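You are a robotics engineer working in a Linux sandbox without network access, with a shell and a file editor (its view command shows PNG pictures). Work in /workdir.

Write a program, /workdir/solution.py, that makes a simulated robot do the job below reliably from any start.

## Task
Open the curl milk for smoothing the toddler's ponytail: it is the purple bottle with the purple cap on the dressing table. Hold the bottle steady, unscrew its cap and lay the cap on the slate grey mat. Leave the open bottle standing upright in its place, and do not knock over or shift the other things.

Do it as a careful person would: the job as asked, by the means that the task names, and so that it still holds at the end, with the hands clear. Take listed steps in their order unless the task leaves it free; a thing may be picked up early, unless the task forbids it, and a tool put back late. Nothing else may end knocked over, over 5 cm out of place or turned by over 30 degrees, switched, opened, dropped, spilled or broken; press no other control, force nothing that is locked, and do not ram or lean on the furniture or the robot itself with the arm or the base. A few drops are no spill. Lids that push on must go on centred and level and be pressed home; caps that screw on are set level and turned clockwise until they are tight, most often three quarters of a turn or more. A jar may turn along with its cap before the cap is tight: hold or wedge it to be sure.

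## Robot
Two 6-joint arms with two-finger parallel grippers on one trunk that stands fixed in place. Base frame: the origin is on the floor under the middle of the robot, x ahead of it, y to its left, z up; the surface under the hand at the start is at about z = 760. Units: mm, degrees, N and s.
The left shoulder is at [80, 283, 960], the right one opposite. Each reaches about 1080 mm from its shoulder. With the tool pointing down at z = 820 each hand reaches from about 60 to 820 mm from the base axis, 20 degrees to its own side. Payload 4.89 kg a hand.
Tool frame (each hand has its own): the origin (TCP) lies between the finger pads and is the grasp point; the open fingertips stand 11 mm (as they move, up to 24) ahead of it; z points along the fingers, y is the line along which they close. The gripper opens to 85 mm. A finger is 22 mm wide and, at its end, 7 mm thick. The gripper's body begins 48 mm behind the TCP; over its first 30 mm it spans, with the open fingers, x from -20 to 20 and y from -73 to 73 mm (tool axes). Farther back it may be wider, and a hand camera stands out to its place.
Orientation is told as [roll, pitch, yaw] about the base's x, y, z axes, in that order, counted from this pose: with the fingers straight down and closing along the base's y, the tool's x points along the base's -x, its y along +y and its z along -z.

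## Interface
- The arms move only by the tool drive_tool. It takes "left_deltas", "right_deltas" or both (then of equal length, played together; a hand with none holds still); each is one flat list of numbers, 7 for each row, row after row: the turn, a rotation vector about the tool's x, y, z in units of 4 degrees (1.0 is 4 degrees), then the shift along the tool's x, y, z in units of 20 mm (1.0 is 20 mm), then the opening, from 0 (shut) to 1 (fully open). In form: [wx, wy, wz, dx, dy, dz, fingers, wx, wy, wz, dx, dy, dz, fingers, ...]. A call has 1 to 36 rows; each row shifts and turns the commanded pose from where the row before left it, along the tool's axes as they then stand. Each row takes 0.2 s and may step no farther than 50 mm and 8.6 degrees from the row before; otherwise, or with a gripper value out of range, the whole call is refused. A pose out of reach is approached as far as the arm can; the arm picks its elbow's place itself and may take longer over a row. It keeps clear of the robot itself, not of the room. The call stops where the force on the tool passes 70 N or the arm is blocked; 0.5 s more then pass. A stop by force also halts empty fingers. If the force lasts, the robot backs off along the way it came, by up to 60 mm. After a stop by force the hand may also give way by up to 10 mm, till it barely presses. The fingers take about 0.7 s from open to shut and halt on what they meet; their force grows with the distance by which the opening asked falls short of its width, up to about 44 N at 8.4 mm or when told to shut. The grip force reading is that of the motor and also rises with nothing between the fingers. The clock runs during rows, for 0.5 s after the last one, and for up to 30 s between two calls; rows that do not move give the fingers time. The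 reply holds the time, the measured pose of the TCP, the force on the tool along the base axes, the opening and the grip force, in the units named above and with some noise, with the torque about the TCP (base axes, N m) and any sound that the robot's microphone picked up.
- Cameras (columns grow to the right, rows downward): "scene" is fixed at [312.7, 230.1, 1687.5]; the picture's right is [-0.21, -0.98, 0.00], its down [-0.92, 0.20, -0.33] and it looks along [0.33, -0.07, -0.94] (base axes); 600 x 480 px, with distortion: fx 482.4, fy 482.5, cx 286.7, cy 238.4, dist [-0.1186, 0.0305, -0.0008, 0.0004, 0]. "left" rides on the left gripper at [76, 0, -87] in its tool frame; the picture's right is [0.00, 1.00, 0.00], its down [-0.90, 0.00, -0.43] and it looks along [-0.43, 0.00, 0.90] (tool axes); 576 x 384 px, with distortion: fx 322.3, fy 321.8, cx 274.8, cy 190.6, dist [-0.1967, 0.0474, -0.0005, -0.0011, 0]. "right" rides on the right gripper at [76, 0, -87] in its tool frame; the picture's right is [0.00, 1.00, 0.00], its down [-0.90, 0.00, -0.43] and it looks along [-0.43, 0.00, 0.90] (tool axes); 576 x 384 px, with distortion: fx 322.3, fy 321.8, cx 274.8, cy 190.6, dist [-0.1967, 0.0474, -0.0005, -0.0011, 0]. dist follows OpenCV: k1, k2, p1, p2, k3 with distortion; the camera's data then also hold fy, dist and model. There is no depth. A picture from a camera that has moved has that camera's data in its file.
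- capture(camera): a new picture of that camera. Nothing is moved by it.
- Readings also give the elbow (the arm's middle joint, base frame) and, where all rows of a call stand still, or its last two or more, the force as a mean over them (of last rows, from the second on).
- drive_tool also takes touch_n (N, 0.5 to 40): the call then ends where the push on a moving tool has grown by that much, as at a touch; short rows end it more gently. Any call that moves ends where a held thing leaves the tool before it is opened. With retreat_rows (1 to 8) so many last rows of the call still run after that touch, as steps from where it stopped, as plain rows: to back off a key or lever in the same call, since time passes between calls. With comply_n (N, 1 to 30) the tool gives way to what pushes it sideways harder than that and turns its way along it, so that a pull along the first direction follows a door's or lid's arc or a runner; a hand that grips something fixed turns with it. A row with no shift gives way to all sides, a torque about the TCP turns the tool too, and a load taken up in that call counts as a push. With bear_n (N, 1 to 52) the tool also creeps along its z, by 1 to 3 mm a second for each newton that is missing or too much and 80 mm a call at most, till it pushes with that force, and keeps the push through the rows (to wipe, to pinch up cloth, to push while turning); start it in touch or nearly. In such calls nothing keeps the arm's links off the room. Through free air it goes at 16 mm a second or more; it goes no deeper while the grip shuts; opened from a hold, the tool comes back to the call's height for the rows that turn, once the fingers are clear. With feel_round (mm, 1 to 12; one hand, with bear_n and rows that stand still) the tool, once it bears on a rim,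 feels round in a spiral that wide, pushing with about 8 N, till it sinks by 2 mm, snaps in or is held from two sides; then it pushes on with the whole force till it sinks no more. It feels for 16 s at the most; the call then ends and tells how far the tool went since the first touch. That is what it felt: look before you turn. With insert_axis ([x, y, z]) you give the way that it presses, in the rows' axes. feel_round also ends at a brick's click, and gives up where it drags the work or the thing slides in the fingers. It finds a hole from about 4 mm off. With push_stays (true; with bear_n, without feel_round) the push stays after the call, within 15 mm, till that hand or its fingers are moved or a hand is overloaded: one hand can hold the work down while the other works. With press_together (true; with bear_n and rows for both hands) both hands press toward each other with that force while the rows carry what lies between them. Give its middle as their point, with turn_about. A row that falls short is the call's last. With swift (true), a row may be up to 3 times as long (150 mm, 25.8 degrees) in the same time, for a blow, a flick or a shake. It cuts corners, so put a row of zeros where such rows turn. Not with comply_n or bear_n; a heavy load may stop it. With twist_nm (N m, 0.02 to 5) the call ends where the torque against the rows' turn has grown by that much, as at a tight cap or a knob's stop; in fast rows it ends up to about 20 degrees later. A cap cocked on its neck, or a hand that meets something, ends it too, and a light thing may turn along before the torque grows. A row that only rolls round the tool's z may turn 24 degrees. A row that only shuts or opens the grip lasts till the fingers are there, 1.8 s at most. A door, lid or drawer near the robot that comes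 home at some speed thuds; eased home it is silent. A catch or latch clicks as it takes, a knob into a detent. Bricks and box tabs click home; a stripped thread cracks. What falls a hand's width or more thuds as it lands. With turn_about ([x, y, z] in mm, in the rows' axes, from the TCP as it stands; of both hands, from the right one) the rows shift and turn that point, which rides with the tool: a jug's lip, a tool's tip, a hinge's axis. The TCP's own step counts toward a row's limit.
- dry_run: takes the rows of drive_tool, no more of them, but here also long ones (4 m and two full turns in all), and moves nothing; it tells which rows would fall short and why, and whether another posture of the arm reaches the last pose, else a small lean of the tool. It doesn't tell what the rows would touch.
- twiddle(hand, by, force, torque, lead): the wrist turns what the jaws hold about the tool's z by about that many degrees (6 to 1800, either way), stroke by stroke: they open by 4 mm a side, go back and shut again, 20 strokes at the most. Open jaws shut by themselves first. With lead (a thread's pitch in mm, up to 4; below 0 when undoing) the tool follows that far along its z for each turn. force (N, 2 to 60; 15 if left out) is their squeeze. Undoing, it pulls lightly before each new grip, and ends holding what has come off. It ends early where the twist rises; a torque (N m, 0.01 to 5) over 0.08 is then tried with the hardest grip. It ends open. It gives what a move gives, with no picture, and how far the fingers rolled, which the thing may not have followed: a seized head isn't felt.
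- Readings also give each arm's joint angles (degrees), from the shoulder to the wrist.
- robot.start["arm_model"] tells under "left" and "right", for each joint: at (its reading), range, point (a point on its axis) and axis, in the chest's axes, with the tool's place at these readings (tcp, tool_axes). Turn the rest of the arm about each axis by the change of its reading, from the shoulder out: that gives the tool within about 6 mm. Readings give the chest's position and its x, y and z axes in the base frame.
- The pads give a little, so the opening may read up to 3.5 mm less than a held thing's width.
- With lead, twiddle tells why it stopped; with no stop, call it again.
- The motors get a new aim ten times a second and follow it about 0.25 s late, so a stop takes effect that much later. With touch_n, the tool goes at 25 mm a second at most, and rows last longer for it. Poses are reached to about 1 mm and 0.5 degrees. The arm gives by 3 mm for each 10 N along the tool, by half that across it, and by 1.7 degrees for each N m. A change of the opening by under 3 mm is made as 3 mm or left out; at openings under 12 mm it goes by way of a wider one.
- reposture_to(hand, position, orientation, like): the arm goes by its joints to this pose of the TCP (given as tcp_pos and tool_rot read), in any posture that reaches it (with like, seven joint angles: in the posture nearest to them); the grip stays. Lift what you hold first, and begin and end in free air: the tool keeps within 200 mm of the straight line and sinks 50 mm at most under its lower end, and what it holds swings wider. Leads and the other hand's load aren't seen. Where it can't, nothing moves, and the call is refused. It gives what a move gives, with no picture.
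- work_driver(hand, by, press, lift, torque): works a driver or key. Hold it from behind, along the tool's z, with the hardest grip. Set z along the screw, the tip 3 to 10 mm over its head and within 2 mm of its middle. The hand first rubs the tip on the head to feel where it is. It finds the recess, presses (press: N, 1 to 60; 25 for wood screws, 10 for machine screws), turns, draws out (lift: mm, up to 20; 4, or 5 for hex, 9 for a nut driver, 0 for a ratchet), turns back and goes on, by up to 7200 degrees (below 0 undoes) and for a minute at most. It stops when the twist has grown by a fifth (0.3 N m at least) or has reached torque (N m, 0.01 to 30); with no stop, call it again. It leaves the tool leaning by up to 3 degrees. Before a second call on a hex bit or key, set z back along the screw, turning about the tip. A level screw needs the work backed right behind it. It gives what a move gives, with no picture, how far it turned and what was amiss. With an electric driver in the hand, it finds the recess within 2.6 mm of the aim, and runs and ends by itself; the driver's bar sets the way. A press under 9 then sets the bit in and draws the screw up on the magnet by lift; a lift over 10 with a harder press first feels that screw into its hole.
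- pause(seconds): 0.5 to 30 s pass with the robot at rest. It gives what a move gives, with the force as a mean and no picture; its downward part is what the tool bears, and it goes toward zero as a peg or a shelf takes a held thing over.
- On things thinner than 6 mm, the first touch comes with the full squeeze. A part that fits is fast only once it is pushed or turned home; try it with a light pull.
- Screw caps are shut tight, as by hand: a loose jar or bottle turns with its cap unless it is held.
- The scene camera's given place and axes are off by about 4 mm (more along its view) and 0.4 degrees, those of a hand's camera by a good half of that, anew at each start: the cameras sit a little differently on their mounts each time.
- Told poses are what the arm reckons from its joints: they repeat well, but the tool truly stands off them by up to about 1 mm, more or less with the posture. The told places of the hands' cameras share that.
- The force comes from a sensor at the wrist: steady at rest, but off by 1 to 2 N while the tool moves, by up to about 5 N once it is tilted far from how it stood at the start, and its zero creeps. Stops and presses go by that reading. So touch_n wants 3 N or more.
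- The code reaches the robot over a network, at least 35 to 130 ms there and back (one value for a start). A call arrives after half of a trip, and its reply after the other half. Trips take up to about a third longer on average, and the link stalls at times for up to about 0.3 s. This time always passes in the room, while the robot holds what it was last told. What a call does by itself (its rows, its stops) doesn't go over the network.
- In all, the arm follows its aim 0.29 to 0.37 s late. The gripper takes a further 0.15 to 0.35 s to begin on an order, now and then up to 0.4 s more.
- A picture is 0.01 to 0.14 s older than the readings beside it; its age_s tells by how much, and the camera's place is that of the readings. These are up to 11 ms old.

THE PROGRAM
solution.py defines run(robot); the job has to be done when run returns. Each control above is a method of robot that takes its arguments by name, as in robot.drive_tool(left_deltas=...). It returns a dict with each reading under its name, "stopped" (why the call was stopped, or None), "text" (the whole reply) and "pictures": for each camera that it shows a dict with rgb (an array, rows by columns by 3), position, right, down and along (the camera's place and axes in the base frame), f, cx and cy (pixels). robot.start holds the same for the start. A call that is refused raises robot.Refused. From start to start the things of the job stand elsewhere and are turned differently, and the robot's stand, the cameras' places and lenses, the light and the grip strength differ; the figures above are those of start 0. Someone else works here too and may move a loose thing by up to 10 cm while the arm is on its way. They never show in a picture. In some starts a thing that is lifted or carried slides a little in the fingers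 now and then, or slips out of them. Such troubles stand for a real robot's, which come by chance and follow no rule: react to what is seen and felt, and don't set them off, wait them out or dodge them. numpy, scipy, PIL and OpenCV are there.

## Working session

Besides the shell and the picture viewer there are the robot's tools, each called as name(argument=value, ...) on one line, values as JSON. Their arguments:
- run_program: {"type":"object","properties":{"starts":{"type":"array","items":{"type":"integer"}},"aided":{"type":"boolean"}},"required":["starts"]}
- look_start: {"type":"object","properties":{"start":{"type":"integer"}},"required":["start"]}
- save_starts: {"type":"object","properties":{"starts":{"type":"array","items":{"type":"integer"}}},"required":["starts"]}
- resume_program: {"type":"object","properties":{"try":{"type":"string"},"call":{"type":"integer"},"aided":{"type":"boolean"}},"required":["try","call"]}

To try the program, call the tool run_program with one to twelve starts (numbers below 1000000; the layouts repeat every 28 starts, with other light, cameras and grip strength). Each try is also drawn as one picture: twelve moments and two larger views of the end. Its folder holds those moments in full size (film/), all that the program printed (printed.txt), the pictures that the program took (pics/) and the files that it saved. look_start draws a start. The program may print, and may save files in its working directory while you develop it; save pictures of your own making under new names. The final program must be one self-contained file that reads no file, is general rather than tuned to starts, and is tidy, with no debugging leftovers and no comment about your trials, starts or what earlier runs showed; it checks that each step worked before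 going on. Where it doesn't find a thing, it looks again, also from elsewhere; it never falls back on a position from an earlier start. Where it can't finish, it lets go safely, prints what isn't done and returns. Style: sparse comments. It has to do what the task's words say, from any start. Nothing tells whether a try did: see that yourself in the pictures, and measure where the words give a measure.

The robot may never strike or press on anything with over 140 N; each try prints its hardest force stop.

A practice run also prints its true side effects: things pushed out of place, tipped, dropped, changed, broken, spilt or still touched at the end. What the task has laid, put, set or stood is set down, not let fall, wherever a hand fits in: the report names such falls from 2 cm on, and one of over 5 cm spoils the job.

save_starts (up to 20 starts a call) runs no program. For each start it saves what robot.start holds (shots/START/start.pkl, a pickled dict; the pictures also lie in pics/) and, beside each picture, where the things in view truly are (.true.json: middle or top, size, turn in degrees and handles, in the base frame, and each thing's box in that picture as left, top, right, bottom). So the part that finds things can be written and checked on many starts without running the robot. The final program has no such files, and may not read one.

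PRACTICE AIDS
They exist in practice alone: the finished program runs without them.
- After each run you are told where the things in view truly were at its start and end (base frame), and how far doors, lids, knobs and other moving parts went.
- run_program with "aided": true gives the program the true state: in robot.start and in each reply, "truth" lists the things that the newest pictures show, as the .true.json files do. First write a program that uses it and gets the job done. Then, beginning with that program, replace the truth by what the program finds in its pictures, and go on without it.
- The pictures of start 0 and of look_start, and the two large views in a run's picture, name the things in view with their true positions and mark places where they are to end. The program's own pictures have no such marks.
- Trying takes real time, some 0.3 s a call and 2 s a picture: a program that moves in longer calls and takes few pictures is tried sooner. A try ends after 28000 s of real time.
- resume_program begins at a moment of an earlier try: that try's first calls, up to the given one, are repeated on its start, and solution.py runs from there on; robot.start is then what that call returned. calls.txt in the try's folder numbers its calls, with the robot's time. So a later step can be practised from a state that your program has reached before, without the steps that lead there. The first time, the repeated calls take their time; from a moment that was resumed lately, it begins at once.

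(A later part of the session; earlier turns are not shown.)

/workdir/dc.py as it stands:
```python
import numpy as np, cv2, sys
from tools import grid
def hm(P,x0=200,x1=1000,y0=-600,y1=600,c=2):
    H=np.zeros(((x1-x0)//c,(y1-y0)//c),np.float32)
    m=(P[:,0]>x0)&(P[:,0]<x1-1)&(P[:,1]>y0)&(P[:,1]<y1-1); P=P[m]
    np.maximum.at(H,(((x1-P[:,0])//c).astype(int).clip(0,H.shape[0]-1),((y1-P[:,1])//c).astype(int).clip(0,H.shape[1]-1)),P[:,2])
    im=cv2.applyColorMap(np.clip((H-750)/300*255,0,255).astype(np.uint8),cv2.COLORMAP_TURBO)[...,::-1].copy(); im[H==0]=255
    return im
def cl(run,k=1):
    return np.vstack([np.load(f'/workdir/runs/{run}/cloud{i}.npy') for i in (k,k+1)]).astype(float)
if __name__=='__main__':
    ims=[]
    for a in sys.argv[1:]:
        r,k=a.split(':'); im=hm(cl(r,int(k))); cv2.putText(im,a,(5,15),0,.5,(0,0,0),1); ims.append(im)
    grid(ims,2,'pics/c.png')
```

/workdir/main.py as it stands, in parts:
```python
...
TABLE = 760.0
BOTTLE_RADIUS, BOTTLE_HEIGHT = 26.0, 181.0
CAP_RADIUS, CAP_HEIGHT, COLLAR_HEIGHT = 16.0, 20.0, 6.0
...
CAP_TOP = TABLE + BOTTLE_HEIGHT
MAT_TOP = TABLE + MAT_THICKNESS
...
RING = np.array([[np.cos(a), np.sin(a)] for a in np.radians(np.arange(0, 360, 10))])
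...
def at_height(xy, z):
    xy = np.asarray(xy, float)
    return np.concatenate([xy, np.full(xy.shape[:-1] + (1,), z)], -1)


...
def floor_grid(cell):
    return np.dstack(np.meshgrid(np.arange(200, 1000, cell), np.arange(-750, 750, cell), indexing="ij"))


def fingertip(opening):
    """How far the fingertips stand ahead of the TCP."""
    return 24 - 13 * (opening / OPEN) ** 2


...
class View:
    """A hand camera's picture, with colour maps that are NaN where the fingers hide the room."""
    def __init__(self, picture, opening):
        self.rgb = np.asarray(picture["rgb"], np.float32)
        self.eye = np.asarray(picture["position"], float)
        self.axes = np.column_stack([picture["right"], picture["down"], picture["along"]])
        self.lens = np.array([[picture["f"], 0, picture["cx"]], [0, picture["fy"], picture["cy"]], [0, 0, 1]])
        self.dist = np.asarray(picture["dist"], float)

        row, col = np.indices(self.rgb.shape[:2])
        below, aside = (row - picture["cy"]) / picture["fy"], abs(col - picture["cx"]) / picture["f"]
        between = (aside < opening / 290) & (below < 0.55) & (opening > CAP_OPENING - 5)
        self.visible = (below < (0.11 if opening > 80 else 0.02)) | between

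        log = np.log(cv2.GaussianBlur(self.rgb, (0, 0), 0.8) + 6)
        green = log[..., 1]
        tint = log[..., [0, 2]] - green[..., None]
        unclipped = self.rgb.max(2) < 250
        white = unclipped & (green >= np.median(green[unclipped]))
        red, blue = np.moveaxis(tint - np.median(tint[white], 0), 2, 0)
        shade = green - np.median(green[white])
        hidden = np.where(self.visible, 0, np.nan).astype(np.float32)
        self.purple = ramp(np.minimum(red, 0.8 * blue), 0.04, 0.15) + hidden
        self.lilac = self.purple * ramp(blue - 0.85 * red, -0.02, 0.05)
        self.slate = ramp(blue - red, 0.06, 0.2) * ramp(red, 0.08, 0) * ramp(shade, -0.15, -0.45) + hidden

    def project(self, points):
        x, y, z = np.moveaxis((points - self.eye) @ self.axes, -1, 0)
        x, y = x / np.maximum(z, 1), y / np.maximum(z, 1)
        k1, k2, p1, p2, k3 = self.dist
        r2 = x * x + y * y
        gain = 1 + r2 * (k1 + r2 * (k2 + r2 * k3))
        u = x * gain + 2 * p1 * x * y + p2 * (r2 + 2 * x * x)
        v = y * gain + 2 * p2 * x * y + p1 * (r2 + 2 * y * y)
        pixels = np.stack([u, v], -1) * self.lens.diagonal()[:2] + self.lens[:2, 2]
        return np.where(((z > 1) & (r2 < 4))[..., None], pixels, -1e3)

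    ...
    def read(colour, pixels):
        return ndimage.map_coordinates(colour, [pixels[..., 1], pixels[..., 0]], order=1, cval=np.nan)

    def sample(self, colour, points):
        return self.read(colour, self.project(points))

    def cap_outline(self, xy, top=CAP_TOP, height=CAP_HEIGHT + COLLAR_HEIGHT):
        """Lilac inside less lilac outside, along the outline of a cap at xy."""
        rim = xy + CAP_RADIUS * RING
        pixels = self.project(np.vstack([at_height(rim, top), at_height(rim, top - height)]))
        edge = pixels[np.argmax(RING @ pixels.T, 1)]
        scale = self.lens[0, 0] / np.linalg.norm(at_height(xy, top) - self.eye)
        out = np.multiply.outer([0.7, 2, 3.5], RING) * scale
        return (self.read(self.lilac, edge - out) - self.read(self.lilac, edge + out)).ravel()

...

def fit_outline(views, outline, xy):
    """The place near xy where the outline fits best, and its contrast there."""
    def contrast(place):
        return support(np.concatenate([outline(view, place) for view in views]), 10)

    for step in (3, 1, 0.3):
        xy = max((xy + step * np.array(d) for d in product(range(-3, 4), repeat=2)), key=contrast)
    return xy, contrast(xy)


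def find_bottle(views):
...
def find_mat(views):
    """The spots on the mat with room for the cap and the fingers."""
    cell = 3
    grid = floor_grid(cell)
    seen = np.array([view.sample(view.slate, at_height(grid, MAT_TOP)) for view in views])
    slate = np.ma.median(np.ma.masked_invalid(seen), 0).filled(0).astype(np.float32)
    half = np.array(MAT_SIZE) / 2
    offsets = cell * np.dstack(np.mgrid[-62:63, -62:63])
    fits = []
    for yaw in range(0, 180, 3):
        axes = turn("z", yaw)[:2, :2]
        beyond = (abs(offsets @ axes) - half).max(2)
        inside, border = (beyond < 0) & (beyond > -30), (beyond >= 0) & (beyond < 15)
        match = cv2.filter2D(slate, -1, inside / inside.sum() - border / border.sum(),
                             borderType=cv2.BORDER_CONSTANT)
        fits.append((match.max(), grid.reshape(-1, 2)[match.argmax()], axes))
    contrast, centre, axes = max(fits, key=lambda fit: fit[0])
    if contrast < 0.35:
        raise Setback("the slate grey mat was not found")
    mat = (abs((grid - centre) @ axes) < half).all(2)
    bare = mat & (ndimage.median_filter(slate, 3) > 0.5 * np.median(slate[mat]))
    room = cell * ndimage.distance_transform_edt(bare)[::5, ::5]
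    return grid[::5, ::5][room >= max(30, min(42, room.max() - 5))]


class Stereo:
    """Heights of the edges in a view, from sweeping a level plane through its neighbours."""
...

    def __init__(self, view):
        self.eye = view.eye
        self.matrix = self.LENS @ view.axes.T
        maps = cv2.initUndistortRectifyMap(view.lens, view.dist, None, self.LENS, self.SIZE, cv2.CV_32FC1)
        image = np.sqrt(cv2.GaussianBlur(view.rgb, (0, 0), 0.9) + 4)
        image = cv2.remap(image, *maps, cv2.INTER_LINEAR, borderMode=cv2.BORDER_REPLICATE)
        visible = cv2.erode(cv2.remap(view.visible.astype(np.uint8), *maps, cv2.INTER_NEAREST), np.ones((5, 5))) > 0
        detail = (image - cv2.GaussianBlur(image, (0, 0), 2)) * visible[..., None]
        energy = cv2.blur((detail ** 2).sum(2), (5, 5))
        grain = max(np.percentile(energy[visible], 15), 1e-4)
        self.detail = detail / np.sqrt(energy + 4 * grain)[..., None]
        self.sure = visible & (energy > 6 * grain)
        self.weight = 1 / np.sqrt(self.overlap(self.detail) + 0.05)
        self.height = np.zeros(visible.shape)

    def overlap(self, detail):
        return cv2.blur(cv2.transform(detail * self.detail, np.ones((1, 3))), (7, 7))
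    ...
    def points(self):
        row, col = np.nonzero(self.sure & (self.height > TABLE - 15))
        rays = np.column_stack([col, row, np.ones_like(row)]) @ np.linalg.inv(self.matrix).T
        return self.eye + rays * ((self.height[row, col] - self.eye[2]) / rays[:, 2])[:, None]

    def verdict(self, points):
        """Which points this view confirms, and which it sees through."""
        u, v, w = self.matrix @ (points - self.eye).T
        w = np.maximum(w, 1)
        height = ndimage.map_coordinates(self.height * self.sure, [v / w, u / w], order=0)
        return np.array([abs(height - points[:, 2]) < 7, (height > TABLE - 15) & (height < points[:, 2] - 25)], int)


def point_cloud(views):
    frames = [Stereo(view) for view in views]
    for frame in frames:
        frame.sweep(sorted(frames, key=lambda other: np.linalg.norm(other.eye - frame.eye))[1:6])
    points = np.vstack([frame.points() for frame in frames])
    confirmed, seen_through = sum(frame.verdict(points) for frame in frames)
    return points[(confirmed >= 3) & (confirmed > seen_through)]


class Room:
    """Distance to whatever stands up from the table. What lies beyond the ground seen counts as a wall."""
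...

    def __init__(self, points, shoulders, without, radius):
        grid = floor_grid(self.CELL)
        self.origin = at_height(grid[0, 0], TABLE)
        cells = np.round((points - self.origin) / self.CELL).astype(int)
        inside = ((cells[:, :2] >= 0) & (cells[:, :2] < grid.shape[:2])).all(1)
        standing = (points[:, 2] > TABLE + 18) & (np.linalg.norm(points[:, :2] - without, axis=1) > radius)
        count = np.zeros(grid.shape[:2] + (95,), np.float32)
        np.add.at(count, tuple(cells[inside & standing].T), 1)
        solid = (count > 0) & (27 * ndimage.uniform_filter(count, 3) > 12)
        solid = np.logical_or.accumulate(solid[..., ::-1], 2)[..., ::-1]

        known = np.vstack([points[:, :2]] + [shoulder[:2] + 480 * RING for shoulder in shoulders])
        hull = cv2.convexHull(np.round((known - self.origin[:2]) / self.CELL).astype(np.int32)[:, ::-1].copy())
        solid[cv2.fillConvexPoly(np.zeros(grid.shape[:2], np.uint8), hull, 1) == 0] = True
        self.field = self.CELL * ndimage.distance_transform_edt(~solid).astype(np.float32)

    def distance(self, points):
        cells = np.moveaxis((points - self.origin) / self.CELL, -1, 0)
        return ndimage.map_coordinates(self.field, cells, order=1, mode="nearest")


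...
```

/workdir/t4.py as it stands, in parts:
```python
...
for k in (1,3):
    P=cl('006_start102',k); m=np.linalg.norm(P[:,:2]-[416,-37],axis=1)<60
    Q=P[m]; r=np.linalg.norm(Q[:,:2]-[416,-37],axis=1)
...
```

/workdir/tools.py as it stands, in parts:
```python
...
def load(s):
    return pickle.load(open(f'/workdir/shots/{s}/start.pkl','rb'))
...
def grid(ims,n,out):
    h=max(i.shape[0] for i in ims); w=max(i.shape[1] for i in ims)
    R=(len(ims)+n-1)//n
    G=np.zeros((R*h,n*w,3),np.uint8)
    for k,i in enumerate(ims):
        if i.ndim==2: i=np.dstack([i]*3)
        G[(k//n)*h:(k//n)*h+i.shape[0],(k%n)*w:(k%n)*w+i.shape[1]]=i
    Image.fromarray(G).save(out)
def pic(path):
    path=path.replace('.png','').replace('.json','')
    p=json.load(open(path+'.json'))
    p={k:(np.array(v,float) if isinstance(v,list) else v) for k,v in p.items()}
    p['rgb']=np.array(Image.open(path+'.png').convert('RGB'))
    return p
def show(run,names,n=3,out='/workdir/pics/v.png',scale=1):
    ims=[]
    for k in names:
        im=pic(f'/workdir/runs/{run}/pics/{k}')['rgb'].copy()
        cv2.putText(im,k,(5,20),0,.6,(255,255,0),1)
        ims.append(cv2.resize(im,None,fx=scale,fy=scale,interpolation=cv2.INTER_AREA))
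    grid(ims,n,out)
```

View /workdir/pics/v.png

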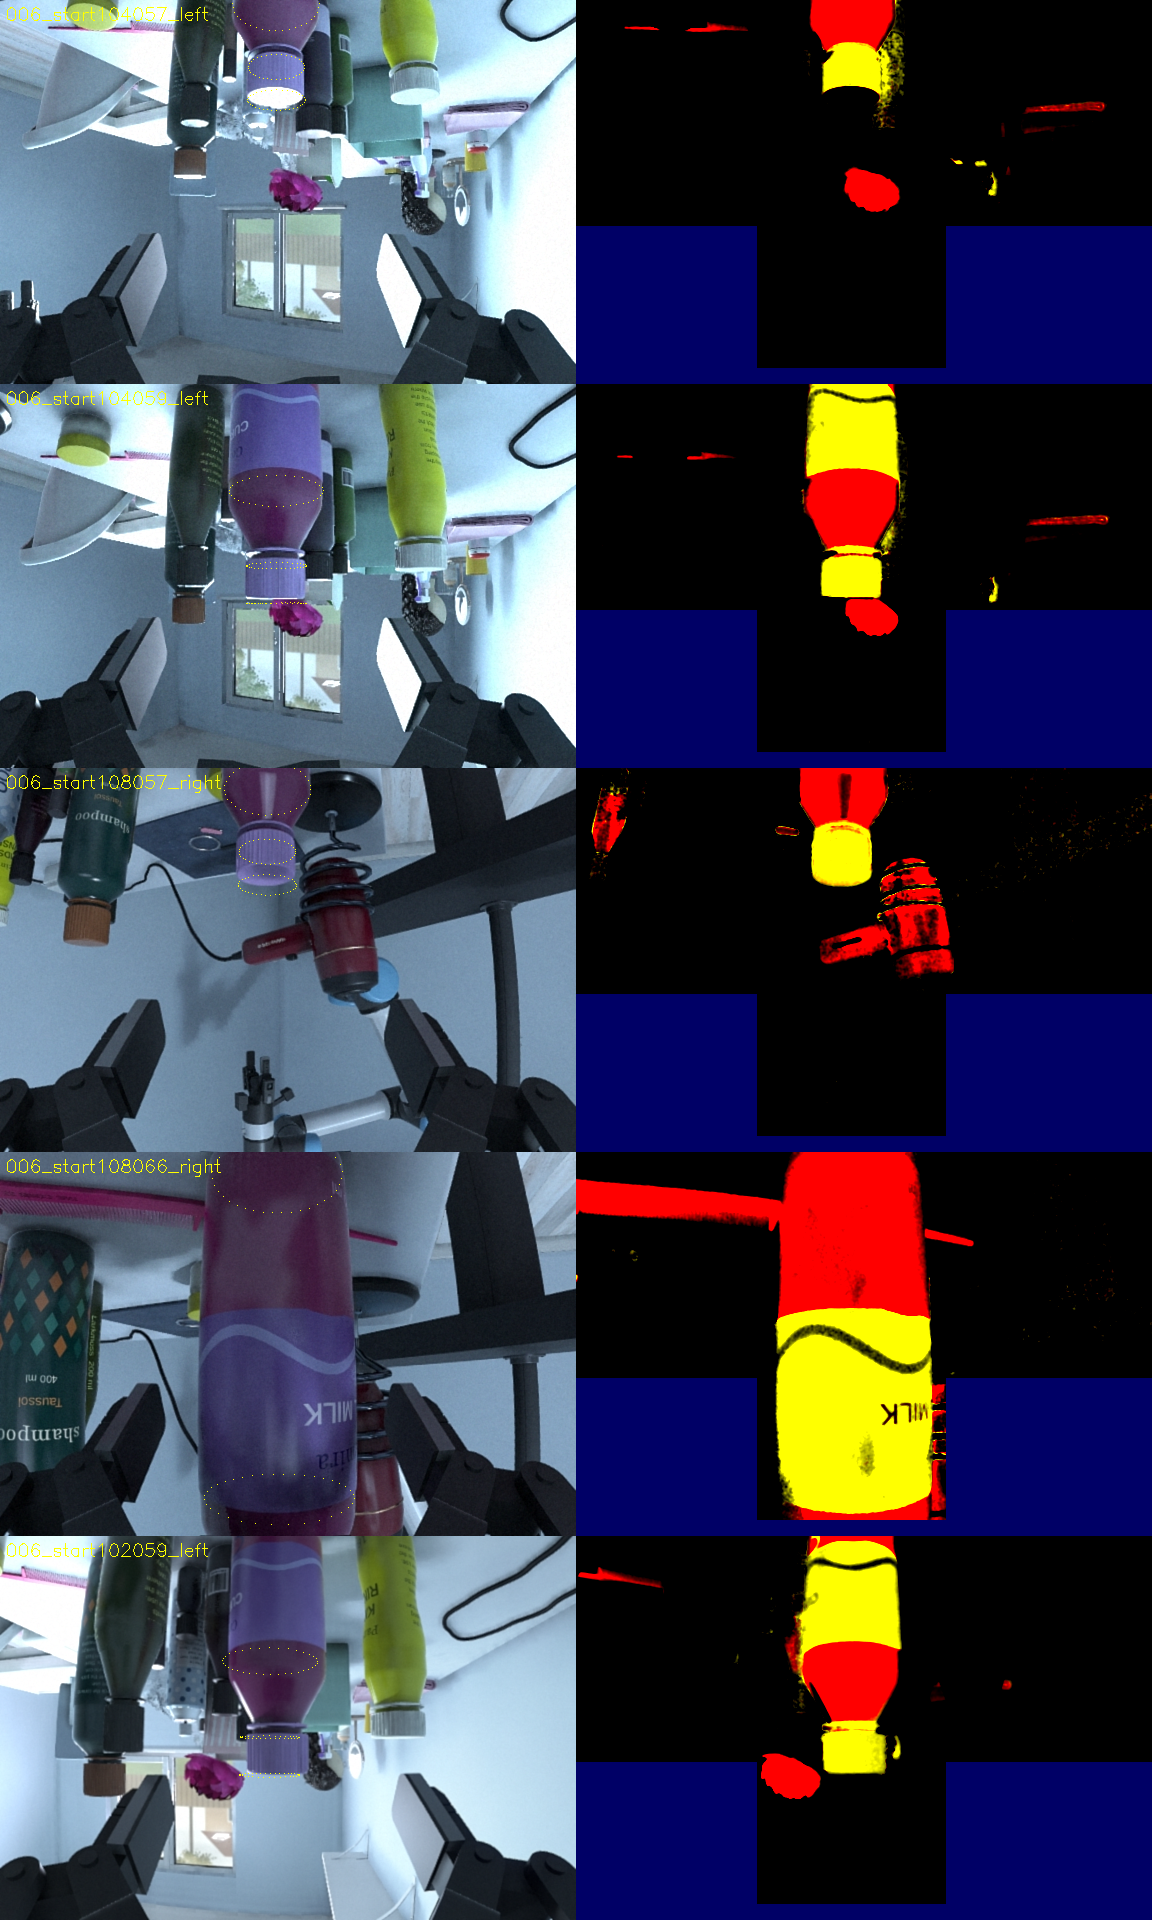

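```bash
cd /workdir && grep -vE "survey|plan_" runs/006_start106/printed.txt | cut -c1-170 | head -30; echo; grep -vE "survey|plan_" runs/006_start110/printed.txt | cut -c1-170 | head -24; for s in 100 101 103 105 106 107 109 110; do echo $s; grep -E "fit_outline|plan_hold" runs/006_start$s/printed.txt | sed 's/array//g;s/fit_outline//' | tr '\n' ' ' | cut -c1-900; echo; done
```

```text
  2.7 withdraw.travel r 10 [ 379.5 -356.3 1150.1] err [-0.5  0.6  0.1] [0.  0.1 0. ] F [0.4 0.  0.4] Tz 0.0 w 85.1 0.2  
  6.2 withdraw.travel l 14 [ 379.7  356.8 1149. ] err [-0.3 -0.3 -1. ] [-0.   0.1 -0.1] F [-0.1 -0.3  0.3] Tz 0.01 w 85.1 0.0  
* find_mat (18, array([493.3, 173.3]))
* fit_outline ('bottle_outline', 15, array([ 630, -175]), array([ 624. , -183.7]), 0.6)
* point_cloud 234862
* point_cloud 272424
  73.1 hold_bottle.travel r 22 [ 619.4 -239.5 1020.6] err [ 0.2 -0.7 -0.3] [-0.1  0.1  0.1] F [-2.8  0.4  1.7] Tz -0.3 w 85.1 0.1  
* fit_outline ('bottle_outline', 1, array([ 624. , -183.7]), array([ 626.7, -180.8]), 0.64)
  74.9 hold_bottle.go r 5 [ 619.7 -239.6  955.9] err [ 0.5 -0.8 -0. ] [-0.1  0.1  0.1] F [-2.9  0.6  2.1] Tz -0.3 w 85.1 0.1  
* fit_outline ('bottle_outline', 1, array([ 624. , -183.7]), array([ 627.3, -176.7]), 0.64)
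  76.7 hold_bottle.go r 5 [ 618.8 -239.3  890.8] err [-0.4 -0.5 -0.1] [-0.1  0.1  0.1] F [-2.9  0.3  1.9] Tz -0.33 w 85.1 0.0  
* fit_outline ('bottle_outline', 1, array([ 624. , -183.7]), array([ 626.7, -181.7]), 0.53)
  78.9 hold_bottle.feel r 7 [ 624.7 -211.6  874.1] err [ 0.6  0.2 -0.5] [-0.1  0.  -0. ] F [-2.8  1.   2. ] Tz -0.32 w 85.1 0.0  
* fit_outline ('bottle_outline', 1, array([ 626.7, -181.7]), array([ 625.7, -186.4]), 0.49)
  80.9 hold_bottle.feel r 6 [ 626.1 -186.8  858.5] err [-0.2 -0.1  0.2] [-0.1  0.  -0. ] F [-2.9  0.3  1.4] Tz -0.32 w 85.1 0.0  
* fit_outline ('bottle_outline', 1, array([ 626.7, -181.7]), array([ 626.7, -180.3]), 0.73)
  82.9 hold_bottle.grip r 4 [ 626.1 -187.   858.6] err [-0.2 -0.3  0.3] [-0.1  0.1  0.1] F [-2.7  0.4  1.5] Tz -0.31 w 58.5 0.0  
  85.0 hold_bottle.grip r 4 [ 626.2 -187.   858.8] err [-0.1 -0.3  0.5] [-0.2  0.1  0.1] F [-3.6 -0.2  4.9] Tz -0.29 w 49.6 34.0  
  91.4 unscrew.travel l 29 [ 629.8 -179.6 1002.2] err [ 0.6  0.3 -0.3] [ 0.1 -0.1 -0. ] F [0.1 0.1 0.8] Tz 0.02 w 85.1 0.0  
  93.7 unscrew.grip l 4 [ 629.7 -179.6 1002.3] err [ 0.5  0.3 -0.2] [ 0.1 -0.1 -0. ] F [-0.1  0.2  0.7] Tz 0.02 w 46.2 0.1  
* fit_outline ('cap_outline', 1, array([ 626.7, -181.7]), array([ 623.7, -181. ]), 0.73)
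  94.9 unscrew.go l 2 [ 626.4 -178.7 1002.4] err [ 0.2  0.5 -0.1] [ 0.1 -0.1 -0. ] F [-0.1 -0.1  0.5] Tz 0.0 w 46.2 0.0  
  97.8 unscrew.feel l 11 [ 626.7 -178.7  947.1] err [ 0.5  0.5 -0.4] [ 0.1 -0.1 -0. ] F [-0.3  0.2  1. ] Tz 0.03 w 46.2 0.0  
  99.8 unscrew.grip l 4 [ 627.1 -179.6  947.6] err [ 0.9 -0.4  0.1] [ 0.1  0.1 -0. ] F [ 0.5 -0.8  3.4] Tz 0.04 w 31.1 34.6  
  103.7 unscrew l 16 [ 624.5 -178.3  948.7] err [2.4 0.4 0.5] [0.4 0.4 0.1] F [ 6.1 -1.8  3.6] Tz -0.04 w 31.1 34.7  
  105.2 unscrew.feel l 14 [ 624.1 -177.9  948.7] err [  2.    0.8 -13.5] [ 0.4  0.4 -0. ] F [ 2.8 -0.8  0.2] Tz 0.0 w 31.1 34.5 stopped in row 5 (left hand): the force on
  106.3 unscrew.go l 2 [ 623.2 -178.8  948.9] err [ 1.1 -0.1  0.7] [ 0.   0.5 -0.1] F [7.5 0.7 0.7] Tz -0.01 w 31.1 35.1  
  109.0 unscrew.grip l 4 [ 623.8 -178.6  948.7] err [1.7 0.1 0.5] [ 0.2  0.5 -0.1] F [ 0.9  0.4 -0.1] Tz -0.01 w 46.2 0.1  
  113.5 unscrew l 19 [ 625.1 -179.4  947.6] err [-1.3  0.1 -0.6] [-0.5 -0.2 -0.2] F [-0.3  0.2  0.8] Tz 0.01 w 46.2 0.0  
  115.5 unscrew.grip l 4 [ 625.  -179.4  947.7] err [-1.4  0.1 -0.5] [-0.5 -0.2 -0.2] F [-0.6  0.   0.8] Tz 0.01 w 31.4 34.4  

  3.5 withdraw.travel r 14 [ 380.  -357.6 1150.2] err [ 0.1 -0.4  0.2] [0. 0. 0.] F [ 0.3 -0.9  0.3] Tz 0.01 w 85.2 0.0  
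  7.5 withdraw.travel l 16 [ 379.6  356.1 1150.7] err [-0.3 -0.7  0.7] [0.  0.  0.1] F [ 0.3 -0.7  0.8] Tz 0.01 w 85.2 0.1  
* find_mat (24, array([492.5, 175.6]))
* fit_outline ('bottle_outline', 13, array([ 635, -215]), array([ 626.7, -220.3]), 0.62)
* point_cloud 218215
* point_cloud 262182
  74.8 hold_bottle.travel r 23 [ 631.1 -275.6 1021.3] err [-0.4 -0.2  0.4] [-0.1 -0.1  0. ] F [-1.4  2.6 -0.8] Tz -0.18 w 85.2 0.1  
* fit_outline ('bottle_outline', 1, array([ 626.7, -220.3]), array([ 628.4, -224.3]), 0.73)
  76.6 hold_bottle.go r 5 [ 631.6 -275.3  956.6] err [0.1 0.1 0.7] [-0.1 -0.1  0. ] F [-0.5  2.5 -0.7] Tz -0.06 w 85.2 0.0  
* fit_outline ('bottle_outline', 1, array([ 626.7, -220.3]), array([ 628. , -218.2]), 0.63)
  78.5 hold_bottle.go r 5 [ 631.6 -275.3  891.5] err [0.1 0.1 0.6] [-0.1 -0.1  0.1] F [-0.8  3.2 -0.4] Tz -0.1 w 85.2 0.1  
* fit_outline ('bottle_outline', 1, array([ 626.7, -220.3]), array([ 628.4, -225.7]), 0.53)
  80.5 hold_bottle.feel r 6 [ 631.  -256.1  875.2] err [-0.  -0.3  0.6] [-0.1 -0.1  0. ] F [-1.6  2.8 -0.9] Tz -0.2 w 85.2 0.1  
* fit_outline ('bottle_outline', 1, array([ 628.4, -225.7]), array([ 628.4, -227. ]), 0.52)
  82.6 hold_bottle.feel r 6 [ 629.2 -230.9  858.5] err [ 0.4 -0.2  0.2] [-0.1 -0.1  0. ] F [-1.2  2.9 -0.5] Tz -0.15 w 85.2 0.1  
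* fit_outline ('bottle_outline', 1, array([ 628.4, -225.7]), array([ 628.1, -223.1]), 0.69)
  84.6 hold_bottle.grip r 4 [ 629.2 -231.   858.5] err [ 0.4 -0.3  0.2] [-0.1 -0.1  0. ] F [-1.   2.5 -0.7] Tz -0.12 w 58.0 0.0  
  86.5 hold_bottle.grip r 4 [ 629.2 -230.6  858.8] err [0.4 0.1 0.5] [-0.1 -0.1  0. ] F [-1.5  3.6 -0.5] Tz -0.15 w 49.2 40.2  
  92.9 unscrew.travel l 28 [ 633.1 -220.5 1004.3] err [0.4 0.9 1. ] [ 0.1 -0.  -0. ] F [-0.6  0.2  0.6] Tz 0.03 w 85.2 0.0  
  95.0 unscrew.grip l 4 [ 633.2 -220.5 1004.3] err [0.5 0.9 1. ] [ 0.1 -0.  -0. ] F [-0.5  0.1  0.8] Tz 0.01 w 46.4 0.1  
* fit_outline ('cap_outline', 1, array([ 628.4, -225.7]), array([ 628.1, -216.7]), 0.74)
  96.3 unscrew.go l 2 [ 633.4 -212.1 1003.7] err [1.  0.3 0.4] [ 0.1 -0.  -0. ] F [-0.1 -0.1  1. ] Tz 0.02 w 46.4 0.1  
  99.2 unscrew.feel l 11 [ 633.2 -211.6  949.1] err [0.8 0.8 0.8] [ 0.1 -0.  -0. ] F [-0.1 -0.2  0.5] Tz 0.02 w 46.4 0.1  
  101.3 unscrew.grip l 4 [ 633.9 -211.8  949.6] err [1.5 0.6 1.3] [ 0.2  0.2 -0.1] F [ 2.5 -1.6  1. ] Tz 0.04 w 31.2 40.6  
100
*  ('bottle_outline', 15, ([ 675, -145]), ([ 678.7, -154.4]), 0.59) * plan_hold -11 gap 4 (([ 678.7, -154.4]), 40, 33, 95) * plan_hold 37 gap 55 (([ 678.7, -154.4]), 80, 33, 95) *  ('bottle_outline', 1, ([ 678.7, -154.4]), ([ 681.7, -157.4]), 0.54) *  ('bottle_outline', 1, ([ 678.7, -154.4]), ([ 681.7, -155.7]), 0.34) *  ('bottle_outline', 1, ([ 678.7, -154.4]), ([ 682.4, -152. ]), 0.58) *  ('bottle_outline', 1, ([ 682.4, -152. ]), ([ 681.1, -155.6]), 0.57) *  ('bottle_outline', 1, ([ 682.4, -152. ]), ([ 681.7, -153.4]), 0.69) *  ('cap_outline', 1, ([ 682.4, -152. ]), ([ 682.7, -153. ]), 0.78) *  ('loose_cap_outline', 1, ([455, 165]), ([457. , 167.7]), 0.77) *  ('body_outline', 1, ([ 682.4, -152. ]), ([ 680.4, -154.1]), 0.67) 

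101
*  ('bottle_outline', 11, ([ 760, -135]), ([ 763.7, -128.4]), 0.65) * plan_hold 1 gap 12 (([ 763.7, -128.4]), 40, 33, 105) * plan_hold 9 gap 24 (([ 763.7, -128.4]), 60, 33, 105) *  ('bottle_outline', 1, ([ 763.7, -128.4]), ([ 765. , -125.1]), 0.72) *  ('bottle_outline', 1, ([ 763.7, -128.4]), ([ 766.7, -122.4]), 0.68) *  ('bottle_outline', 1, ([ 763.7, -128.4]), ([ 761.7, -130.7]), 0.52) *  ('bottle_outline', 1, ([ 761.7, -130.7]), ([ 760.4, -132.3]), 0.4) *  ('bottle_outline', 1, ([ 761.7, -130.7]), ([ 762.1, -129.3]), 0.69) *  ('cap_outline', 1, ([ 761.7, -130.7]), ([ 761.7, -131.1]), 0.45) *  ('loose_cap_outline', 1, ([455, 165]), ([450.7, 166.3]), 0.75) *  ('body_outline', 1, ([ 761.7, -130.7]), ([ 760.3, -129.8]), 0.7) 

103
*  ('bottle_outline', 13, ([ 570, -160]), ([ 579.7, -169. ]), 0.56) * plan_hold -inf gap -inf None * plan_hold 37 gap 54 (([ 579.7, -169. ]), 95, 33, 95) *  ('bottle_outline', 1, ([ 579.7, -169. ]), ([ 579., -172.]), 0.63) *  ('bottle_outline', 1, ([ 579.7, -169. ]), ([ 579.4, -171.1]), 0.54) *  ('bottle_outline', 1, ([ 579.7, -169. ]), ([ 579.3, -170.9]), 0.66) *  ('bottle_outline', 1, ([ 579.3, -170.9]), ([ 579.3, -173.2]), 0.64) *  ('bottle_outline', 1, ([ 579.3, -170.9]), ([ 579.3, -171.2]), 0.76) *  ('cap_outline', 1, ([ 579.3, -170.9]), ([ 580. , -169.6]), 0.66) *  ('loose_cap_outline', 1, ([425, 120]), ([425.7, 121. ]), 0.77) *  ('body_outline', 1, ([ 579.3, -170.9]), ([ 578. , -171.3]), 0.76) 

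105
*  ('bottle_outline', 12, ([ 695, -250]), ([ 698.7, -240.3]), 0.64) * plan_hold -inf gap -inf None * plan_hold 37 gap 55 (([ 698.7, -240.3]), 95, 33, 95) *  ('bottle_outline', 1, ([ 698.7, -240.3]), ([ 699.7, -241.9]), 0.65) *  ('bottle_outline', 1, ([ 698.7, -240.3]), ([ 699.4, -238.2]), 0.54) *  ('bottle_outline', 1, ([ 698.7, -240.3]), ([ 699. , -237.6]), 0.56) *  ('bottle_outline', 1, ([ 699. , -237.6]), ([ 699.7, -241.7]), 0.53) *  ('bottle_outline', 1, ([ 699. , -237.6]), ([ 699. , -238.9]), 0.78) *  ('cap_outline', 1, ([ 699. , -237.6]), ([ 699. , -243.6]), 0.6) *  ('loose_cap_outline', 1, ([500, 135]), ([502. , 134.7]), 0.75) *  ('body_outline', 1, ([ 699. , -237.6]), ([ 698.3, -236.6]), 0.69) 

106
*  ('bottle_outline', 15, ([ 630, -175]), ([ 624. , -183.7]), 0.6) * plan_hold -inf gap -inf None * plan_hold 38 gap 55 (([ 624. , -183.7]), 85, 33, 95) *  ('bottle_outline', 1, ([ 624. , -183.7]), ([ 626.7, -180.8]), 0.64) *  ('bottle_outline', 1, ([ 624. , -183.7]), ([ 627.3, -176.7]), 0.64) *  ('bottle_outline', 1, ([ 624. , -183.7]), ([ 626.7, -181.7]), 0.53) *  ('bottle_outline', 1, ([ 626.7, -181.7]), ([ 625.7, -186.4]), 0.49) *  ('bottle_outline', 1, ([ 626.7, -181.7]), ([ 626.7, -180.3]), 0.73) *  ('cap_outline', 1, ([ 626.7, -181.7]), ([ 623.7, -181. ]), 0.73) *  ('loose_cap_outline', 1, ([425, 120]), ([422.3, 118.7]), 0.78) *  ('body_outline', 1, ([ 626.7, -181.7]), ([ 629.4, -174.7]), 0.67) 

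107
*  ('bottle_outline', 13, ([ 580, -165]), ([ 572.6, -172.3]), 0.58) * plan_hold -inf gap -inf None * plan_hold 37 gap 55 (([ 572.6, -172.3]), 100, 33, 95) *  ('bottle_outline', 1, ([ 572.6, -172.3]), ([ 573. , -168.7]), 0.73) *  ('bottle_outline', 1, ([ 572.6, -172.3]), ([ 572.9, -167.2]), 0.65) *  ('bottle_outline', 1, ([ 572.6, -172.3]), ([ 572.6, -168.3]), 0.54) *  ('bottle_outline', 1, ([ 572.6, -168.3]), ([ 573.3, -170.7]), 0.46) *  ('bottle_outline', 1, ([ 572.6, -168.3]), ([ 572.6, -167.3]), 0.75) *  ('cap_outline', 1, ([ 572.6, -168.3]), ([ 571.3, -171.6]), 0.58) *  ('loose_cap_outline', 1, ([425, 120]), ([424.7, 121.3]), 0.75) *  ('body_outline', 1, ([ 572.6, -168.3]), ([ 573.9, -168.2]), 0.73) 

109
*  ('bottle_outline', 13, ([ 705, -155]), ([ 705.3, -162.3]), 0.57) * plan_hold -4 gap 14 (([ 705.3, -162.3]), 40, 33, 105) * plan_hold 17 gap 32 (([ 705.3, -162.3]), 65, 33, 95) *  ('bottle_outline', 1, ([ 705.3, -162.3]), ([ 703. , -155.6]), 0.71) *  ('bottle_outline', 1, ([ 705.3, -162.3]), ([ 701. , -161.9]), 0.53) *  ('bottle_outline', 1, ([ 705.3, -162.3]), ([ 700.6, -163.3]), 0.45) *  ('bottle_outline', 1, ([ 700.6, -163.3]), ([ 700.9, -162.7]), 0.39) *  ('bottle_outline', 1, ([ 700.6, -163.3]), ([ 700.6, -162.6]), 0.67) *  ('cap_outline', 1, ([ 700.6, -163.3]), ([ 701.9, -165.3]), 0.5) *  ('loose_cap_outline', 1, ([425, 135]), ([425.7, 137.3]), 0.75) *  ('body_outline', 1, ([ 700.6, -163.3]), ([ 702. , -163.2]), 0.69) 

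110
*  ('bottle_outline', 13, ([ 635, -215]), ([ 626.7, -220.3]), 0.62) * plan_hold -inf gap -inf None * plan_hold 37 gap 55 (([ 626.7, -220.3]), 95, 33, 95) *  ('bottle_outline', 1, ([ 626.7, -220.3]), ([ 628.4, -224.3]), 0.73) *  ('bottle_outline', 1, ([ 626.7, -220.3]), ([ 628. , -218.2]), 0.63) *  ('bottle_outline', 1, ([ 626.7, -220.3]), ([ 628.4, -225.7]), 0.53) *  ('bottle_outline', 1, ([ 628.4, -225.7]), ([ 628.4, -227. ]), 0.52) *  ('bottle_outline', 1, ([ 628.4, -225.7]), ([ 628.1, -223.1]), 0.69) *  ('cap_outline', 1, ([ 628.4, -225.7]), ([ 628.1, -216.7]), 0.74) *  ('loose_cap_outline', 1, ([425, 120]), ([426.3, 122.3]), 0.78) *  ('body_outline', 1, ([ 628.4, -225.7]), ([ 629.1, -222.8]), 0.77) 
```

```bash
cd /workdir && cp main.py main_v1.py && python - <<'E'
from dc import *
ims=[]
for r,k,b in [('006_start102',1,(727,84)),('006_start102',3,(727,84)),('006_start104',1,(701,112)),('006_start108',1,(606,-220))]:
  for j in (0,1):
    P=np.load(f'runs/{r}/cloud{k+j}.npy').astype(float)
    im=cv2.resize(hm(P,600,900,-130,220,2),None,fx=2,fy=2,interpolation=cv2.INTER_NEAREST)
    cv2.circle(im,(220-b[1],900-b[0]),42,(0,0,0),1); cv2.putText(im,f'{r}:{k+j}',(5,15),0,.5,(0,0,0),1)
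    ims.append(im)
grid(ims,4,'pics/c.png')
E
python - <<'E'
import sys; sys.path.insert(0,'/workdir')
from tools import *
import os
print(sorted(f for f in os.listdir('/workdir/runs/006_start108/pics') if f.endswith('png'))[:34])
show('006_start108',['009_left','027_left','043_left','046_left','016_right','034_right'],n=2)
E
```

```text
['000_left.png', '000_right.png', '000_scene.png', '005_left.png', '006_right.png', '008_left.png', '009_right.png', '012_left.png', '013_right.png', '015_left.png', '016_right.png', '018_left.png', '019_right.png', '022_left.png', '023_right.png', '025_left.png', '026_right.png', '028_left.png', '029_right.png', '032_left.png', '033_right.png', '035_left.png', '036_right.png', '038_left.png', '039_right.png', '042_left.png', '043_right.png', '045_left.png', '046_right.png', '048_left.png', '049_right.png', '052_left.png', '053_right.png', '057_right.png']Traceback (most recent call last):
  File "<stdin>", line 5, in <module>
  File "/workdir/tools.py", line 29, in show
    im=pic(f'/workdir/runs/{run}/pics/{k}')['rgb'].copy()
       ~~~^^^^^^^^^^^^^^^^^^^^^^^^^^^^^^^^^
  File "/workdir/tools.py", line 22, in pic
    p=json.load(open(path+'.json'))
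                ~~~~^^^^^^^^^^^^^^
FileNotFoundError: [Errno 2] No such file or directory: '/workdir/runs/006_start108/pics/009_left.json'
```

View /workdir/pics/c.png

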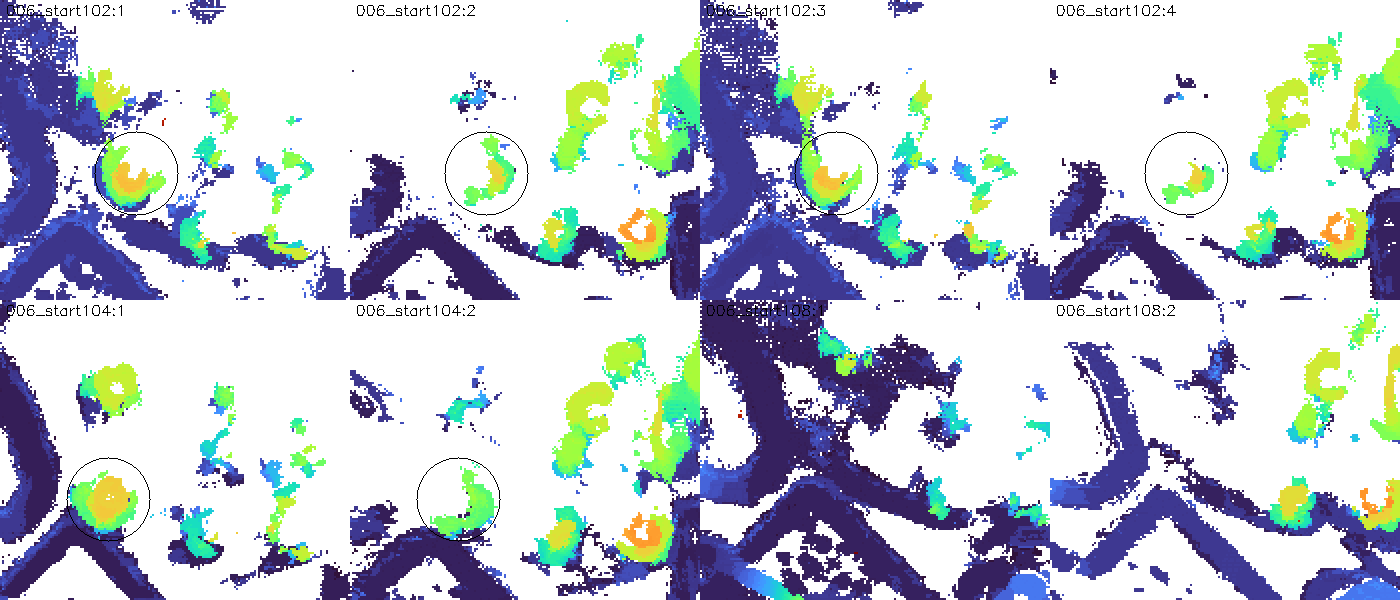

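```bash
cd /workdir && python - <<'E'
s=open('main.py').read()
def rep(a,b):
    global s
    assert s.count(a)==1,(s.count(a),a)
    s=s.replace(a,b)
rep('''        self.rgb = np.asarray(picture["rgb"], np.float32)
''','''        self.rgb = np.asarray(picture["rgb"], np.uint8)
''')
rep('''cv2.GaussianBlur(self.rgb, (0, 0), 0.8) + 6)''','''self.smoothed(0.8) + 6)''')
rep('''    def project(self, points):
''','''    def smoothed(self, sigma):
        return cv2.GaussianBlur(self.rgb.astype(np.float32), (0, 0), sigma)

    def project(self, points):
''')
rep('''    def __init__(self, view):
        self.eye = view.eye''','''    def __init__(self, view, ignored):
        self.eye = view.eye''')
rep('''np.sqrt(cv2.GaussianBlur(view.rgb, (0, 0), 0.9) + 4)''','''np.sqrt(view.smoothed(0.9) + 4)''')
rep('''        self.sure = visible & (energy > 6 * grain)
''','''        silhouette = cv2.convexHull(self.project(ignored).astype(np.int32))
        wanted = cv2.fillConvexPoly(visible.astype(np.uint8), silhouette, 0) > 0
        self.sure = wanted & (energy > 6 * grain)
''')
rep('''        self.height = np.zeros(visible.shape)

''','''        self.height = np.zeros(visible.shape, np.float32)

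    def project(self, points):
        u, v, w = self.matrix @ (points - self.eye).T
        return np.column_stack([u, v]) / np.maximum(w, 1)[:, None]

''')
rep('''        u, v, w = self.matrix @ (points - self.eye).T
        w = np.maximum(w, 1)
        height = ndimage.map_coordinates(self.height * self.sure, [v / w, u / w], order=0)
''','''        height = ndimage.map_coordinates(self.height * self.sure, self.project(points).T[::-1], order=0)
''')
rep('''def point_cloud(views):
    frames = [Stereo(view) for view in views]
''','''def point_cloud(views, ignored):
    """Points on the things that one camera saw, but for what lies in the hull of the ignored points."""
    frames = [Stereo(view, ignored) for view in views]
''')
a=s.index('    def __init__(self, points, shoulders, without, radius):'); b=s.index('    def distance(self, points):')
s=s[:a]+'''    def __init__(self, points, shoulders):
        grid = floor_grid(self.CELL)
        self.origin = at_height(grid[0, 0], TABLE)
        cells = np.round((points - self.origin) / self.CELL).astype(int)
        inside = ((cells[:, :2] >= 0) & (cells[:, :2] < grid.shape[:2])).all(1)
        levels = np.arange(95, dtype=np.float32)
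        count = np.zeros(grid.shape[:2] + levels.shape, np.float32)
        np.add.at(count, tuple(cells[inside & (points[:, 2] > TABLE + 18)].T), 1)
        solid = (count > 0) & (ndimage.uniform_filter(count, 3) > 12 / 27)
        top = np.where(solid, levels, -1).max(2)

        known = np.vstack([points[:, :2]] + [shoulder[:2] + 480 * RING for shoulder in shoulders])
        hull = cv2.convexHull(np.round((known - self.origin[:2]) / self.CELL).astype(np.int32)[:, ::-1].copy())
        top[cv2.fillConvexPoly(np.zeros(top.shape, np.uint8), hull, 1) == 0] = levels[-1]

        squared = np.full_like(count, np.inf)
        for level in np.unique(top[top >= 0]):
            aside = cv2.distanceTransform((top < level).astype(np.uint8), cv2.DIST_L2, cv2.DIST_MASK_PRECISE)
            np.minimum(squared, aside[..., None] ** 2 + np.maximum(levels - level, 0) ** 2, out=squared)
        self.field = self.CELL * np.sqrt(squared)

'''+s[b:]
rep('''def fingertip(opening):''','''def cylinder(xy, radius, bottom, top):
    return np.vstack([at_height(xy + radius * RING, z) for z in (bottom, top)])


def fingertip(opening):''')
rep('''        rim = xy + CAP_RADIUS * RING
        pixels = self.project(np.vstack([at_height(rim, top), at_height(rim, top - height)]))
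''','''        pixels = self.project(cylinder(xy, CAP_RADIUS, top - height, top))
''')
rep('''    seen = np.array([view.sample(view.slate, at_height(grid, MAT_TOP)) for view in views])
    slate = np.ma.median(np.ma.masked_invalid(seen), 0).filled(0).astype(np.float32)
''','''    seen = np.sort([view.sample(view.slate, at_height(grid, MAT_TOP)) for view in views], 0)
    slate = np.nan_to_num(np.take_along_axis(seen, np.isfinite(seen).sum(0, keepdims=True) // 2, 0)[0])
''')
open('main.py','w').write(s)
E
cat > t5.py <<'E'
import sys, glob, time, resource, pickle, os
from main import *
from tools import pic
def survey(run,k=0):
    fs=[f for f in sorted(glob.glob(f'runs/{run}/pics/*.png')) if not f.split('/')[-1].startswith('000')]
    ps=[(f,pic(f)) for f in fs]
    ps=[(f,p) for f,p in ps if p['position'][2]>1225][30*k:30*k+30]
    return [[View(p,85) for f,p in ps if h in f] for h in('left','right')]
if __name__=='__main__':
  os.makedirs('cl',exist_ok=True)
  for a in sys.argv[1:]:
    run,k=a.split(':'); t=time.time()
    L,R=survey(run,int(k)); spots=find_mat(L+R); b=find_bottle(L+R)
    ign=cylinder(b,BOTTLE_RADIUS+12,TABLE,CAP_TOP)
    P=np.vstack([point_cloud(L,ign),point_cloud(R,ign)])
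    room=Room(P,[np.array([60,420.]),np.array([60,-420.])])
    pickle.dump((P.astype(np.float32),spots,b),open(f'cl/{run}_{k}.pkl','wb'))
    print(a,b,len(spots),len(P),'free radius',room.distance(np.array([[*b,z] for z in (820,860,900,940)])).round(),round(time.time()-t),resource.getrusage(0).ru_maxrss//1024,flush=True)
    del L,R,room
E
(python t5.py 006_start102:1 006_start102:0 006_start104:0 006_start108:0 005_start7:0 005_start17:0 006_start100:0 006_start101:0 > a.txt &
python t5.py 006_start103:0 006_start105:0 006_start106:0 006_start107:0 006_start109:0 006_start110:0 006_start111:0 > b.txt; wait); cat a.txt b.txt
```

```text
006_start102:1 [727.   85.7] 26 487393 free radius [61. 63. 63. 67.] 67 308
006_start102:0 [727.  86.] 26 495783 free radius [57. 63. 65. 69.] 60 314
006_start104:0 [700. 112.] 24 455754 free radius [70. 77. 85. 92.] 65 314
006_start108:0 [ 601.  -220.7] 21 459881 free radius [ 90. 108. 120. 124.] 65 314
005_start7:0 [745.3 160.6] 27 408015 free radius [60. 76. 76. 82.] 63 314
005_start17:0 [ 764.7 -131. ] 18 397917 free radius [60. 60. 65. 81.] 63 314
006_start100:0 [ 678.7 -154.4] 18 449228 free radius [37. 58. 93. 99.] 62 314
006_start101:0 [ 763.7 -128.4] 22 404624 free radius [56. 56. 61. 80.] 57 314
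006_start103:0 [ 579.7 -169. ] 24 504612 free radius [ 77.  98. 102. 104.] 65 307
006_start105:0 [ 698.7 -240.3] 25 496573 free radius [128. 142. 144. 145.] 61 313
006_start106:0 [ 624.  -183.7] 20 489494 free radius [88. 88. 89. 93.] 62 320
006_start107:0 [ 572.6 -172.3] 26 459695 free radius [ 77.  97. 106. 109.] 63 322
006_start109:0 [ 705.3 -162.3] 25 528239 free radius [65. 65. 68. 72.] 64 335
006_start110:0 [ 626.7 -220.3] 24 465110 free radius [ 54.  83. 119. 127.] 61 335
006_start111:0 [ 576.7 -197.9] 24 464654 free radius [ 61.  90. 125. 130.] 63 335
```

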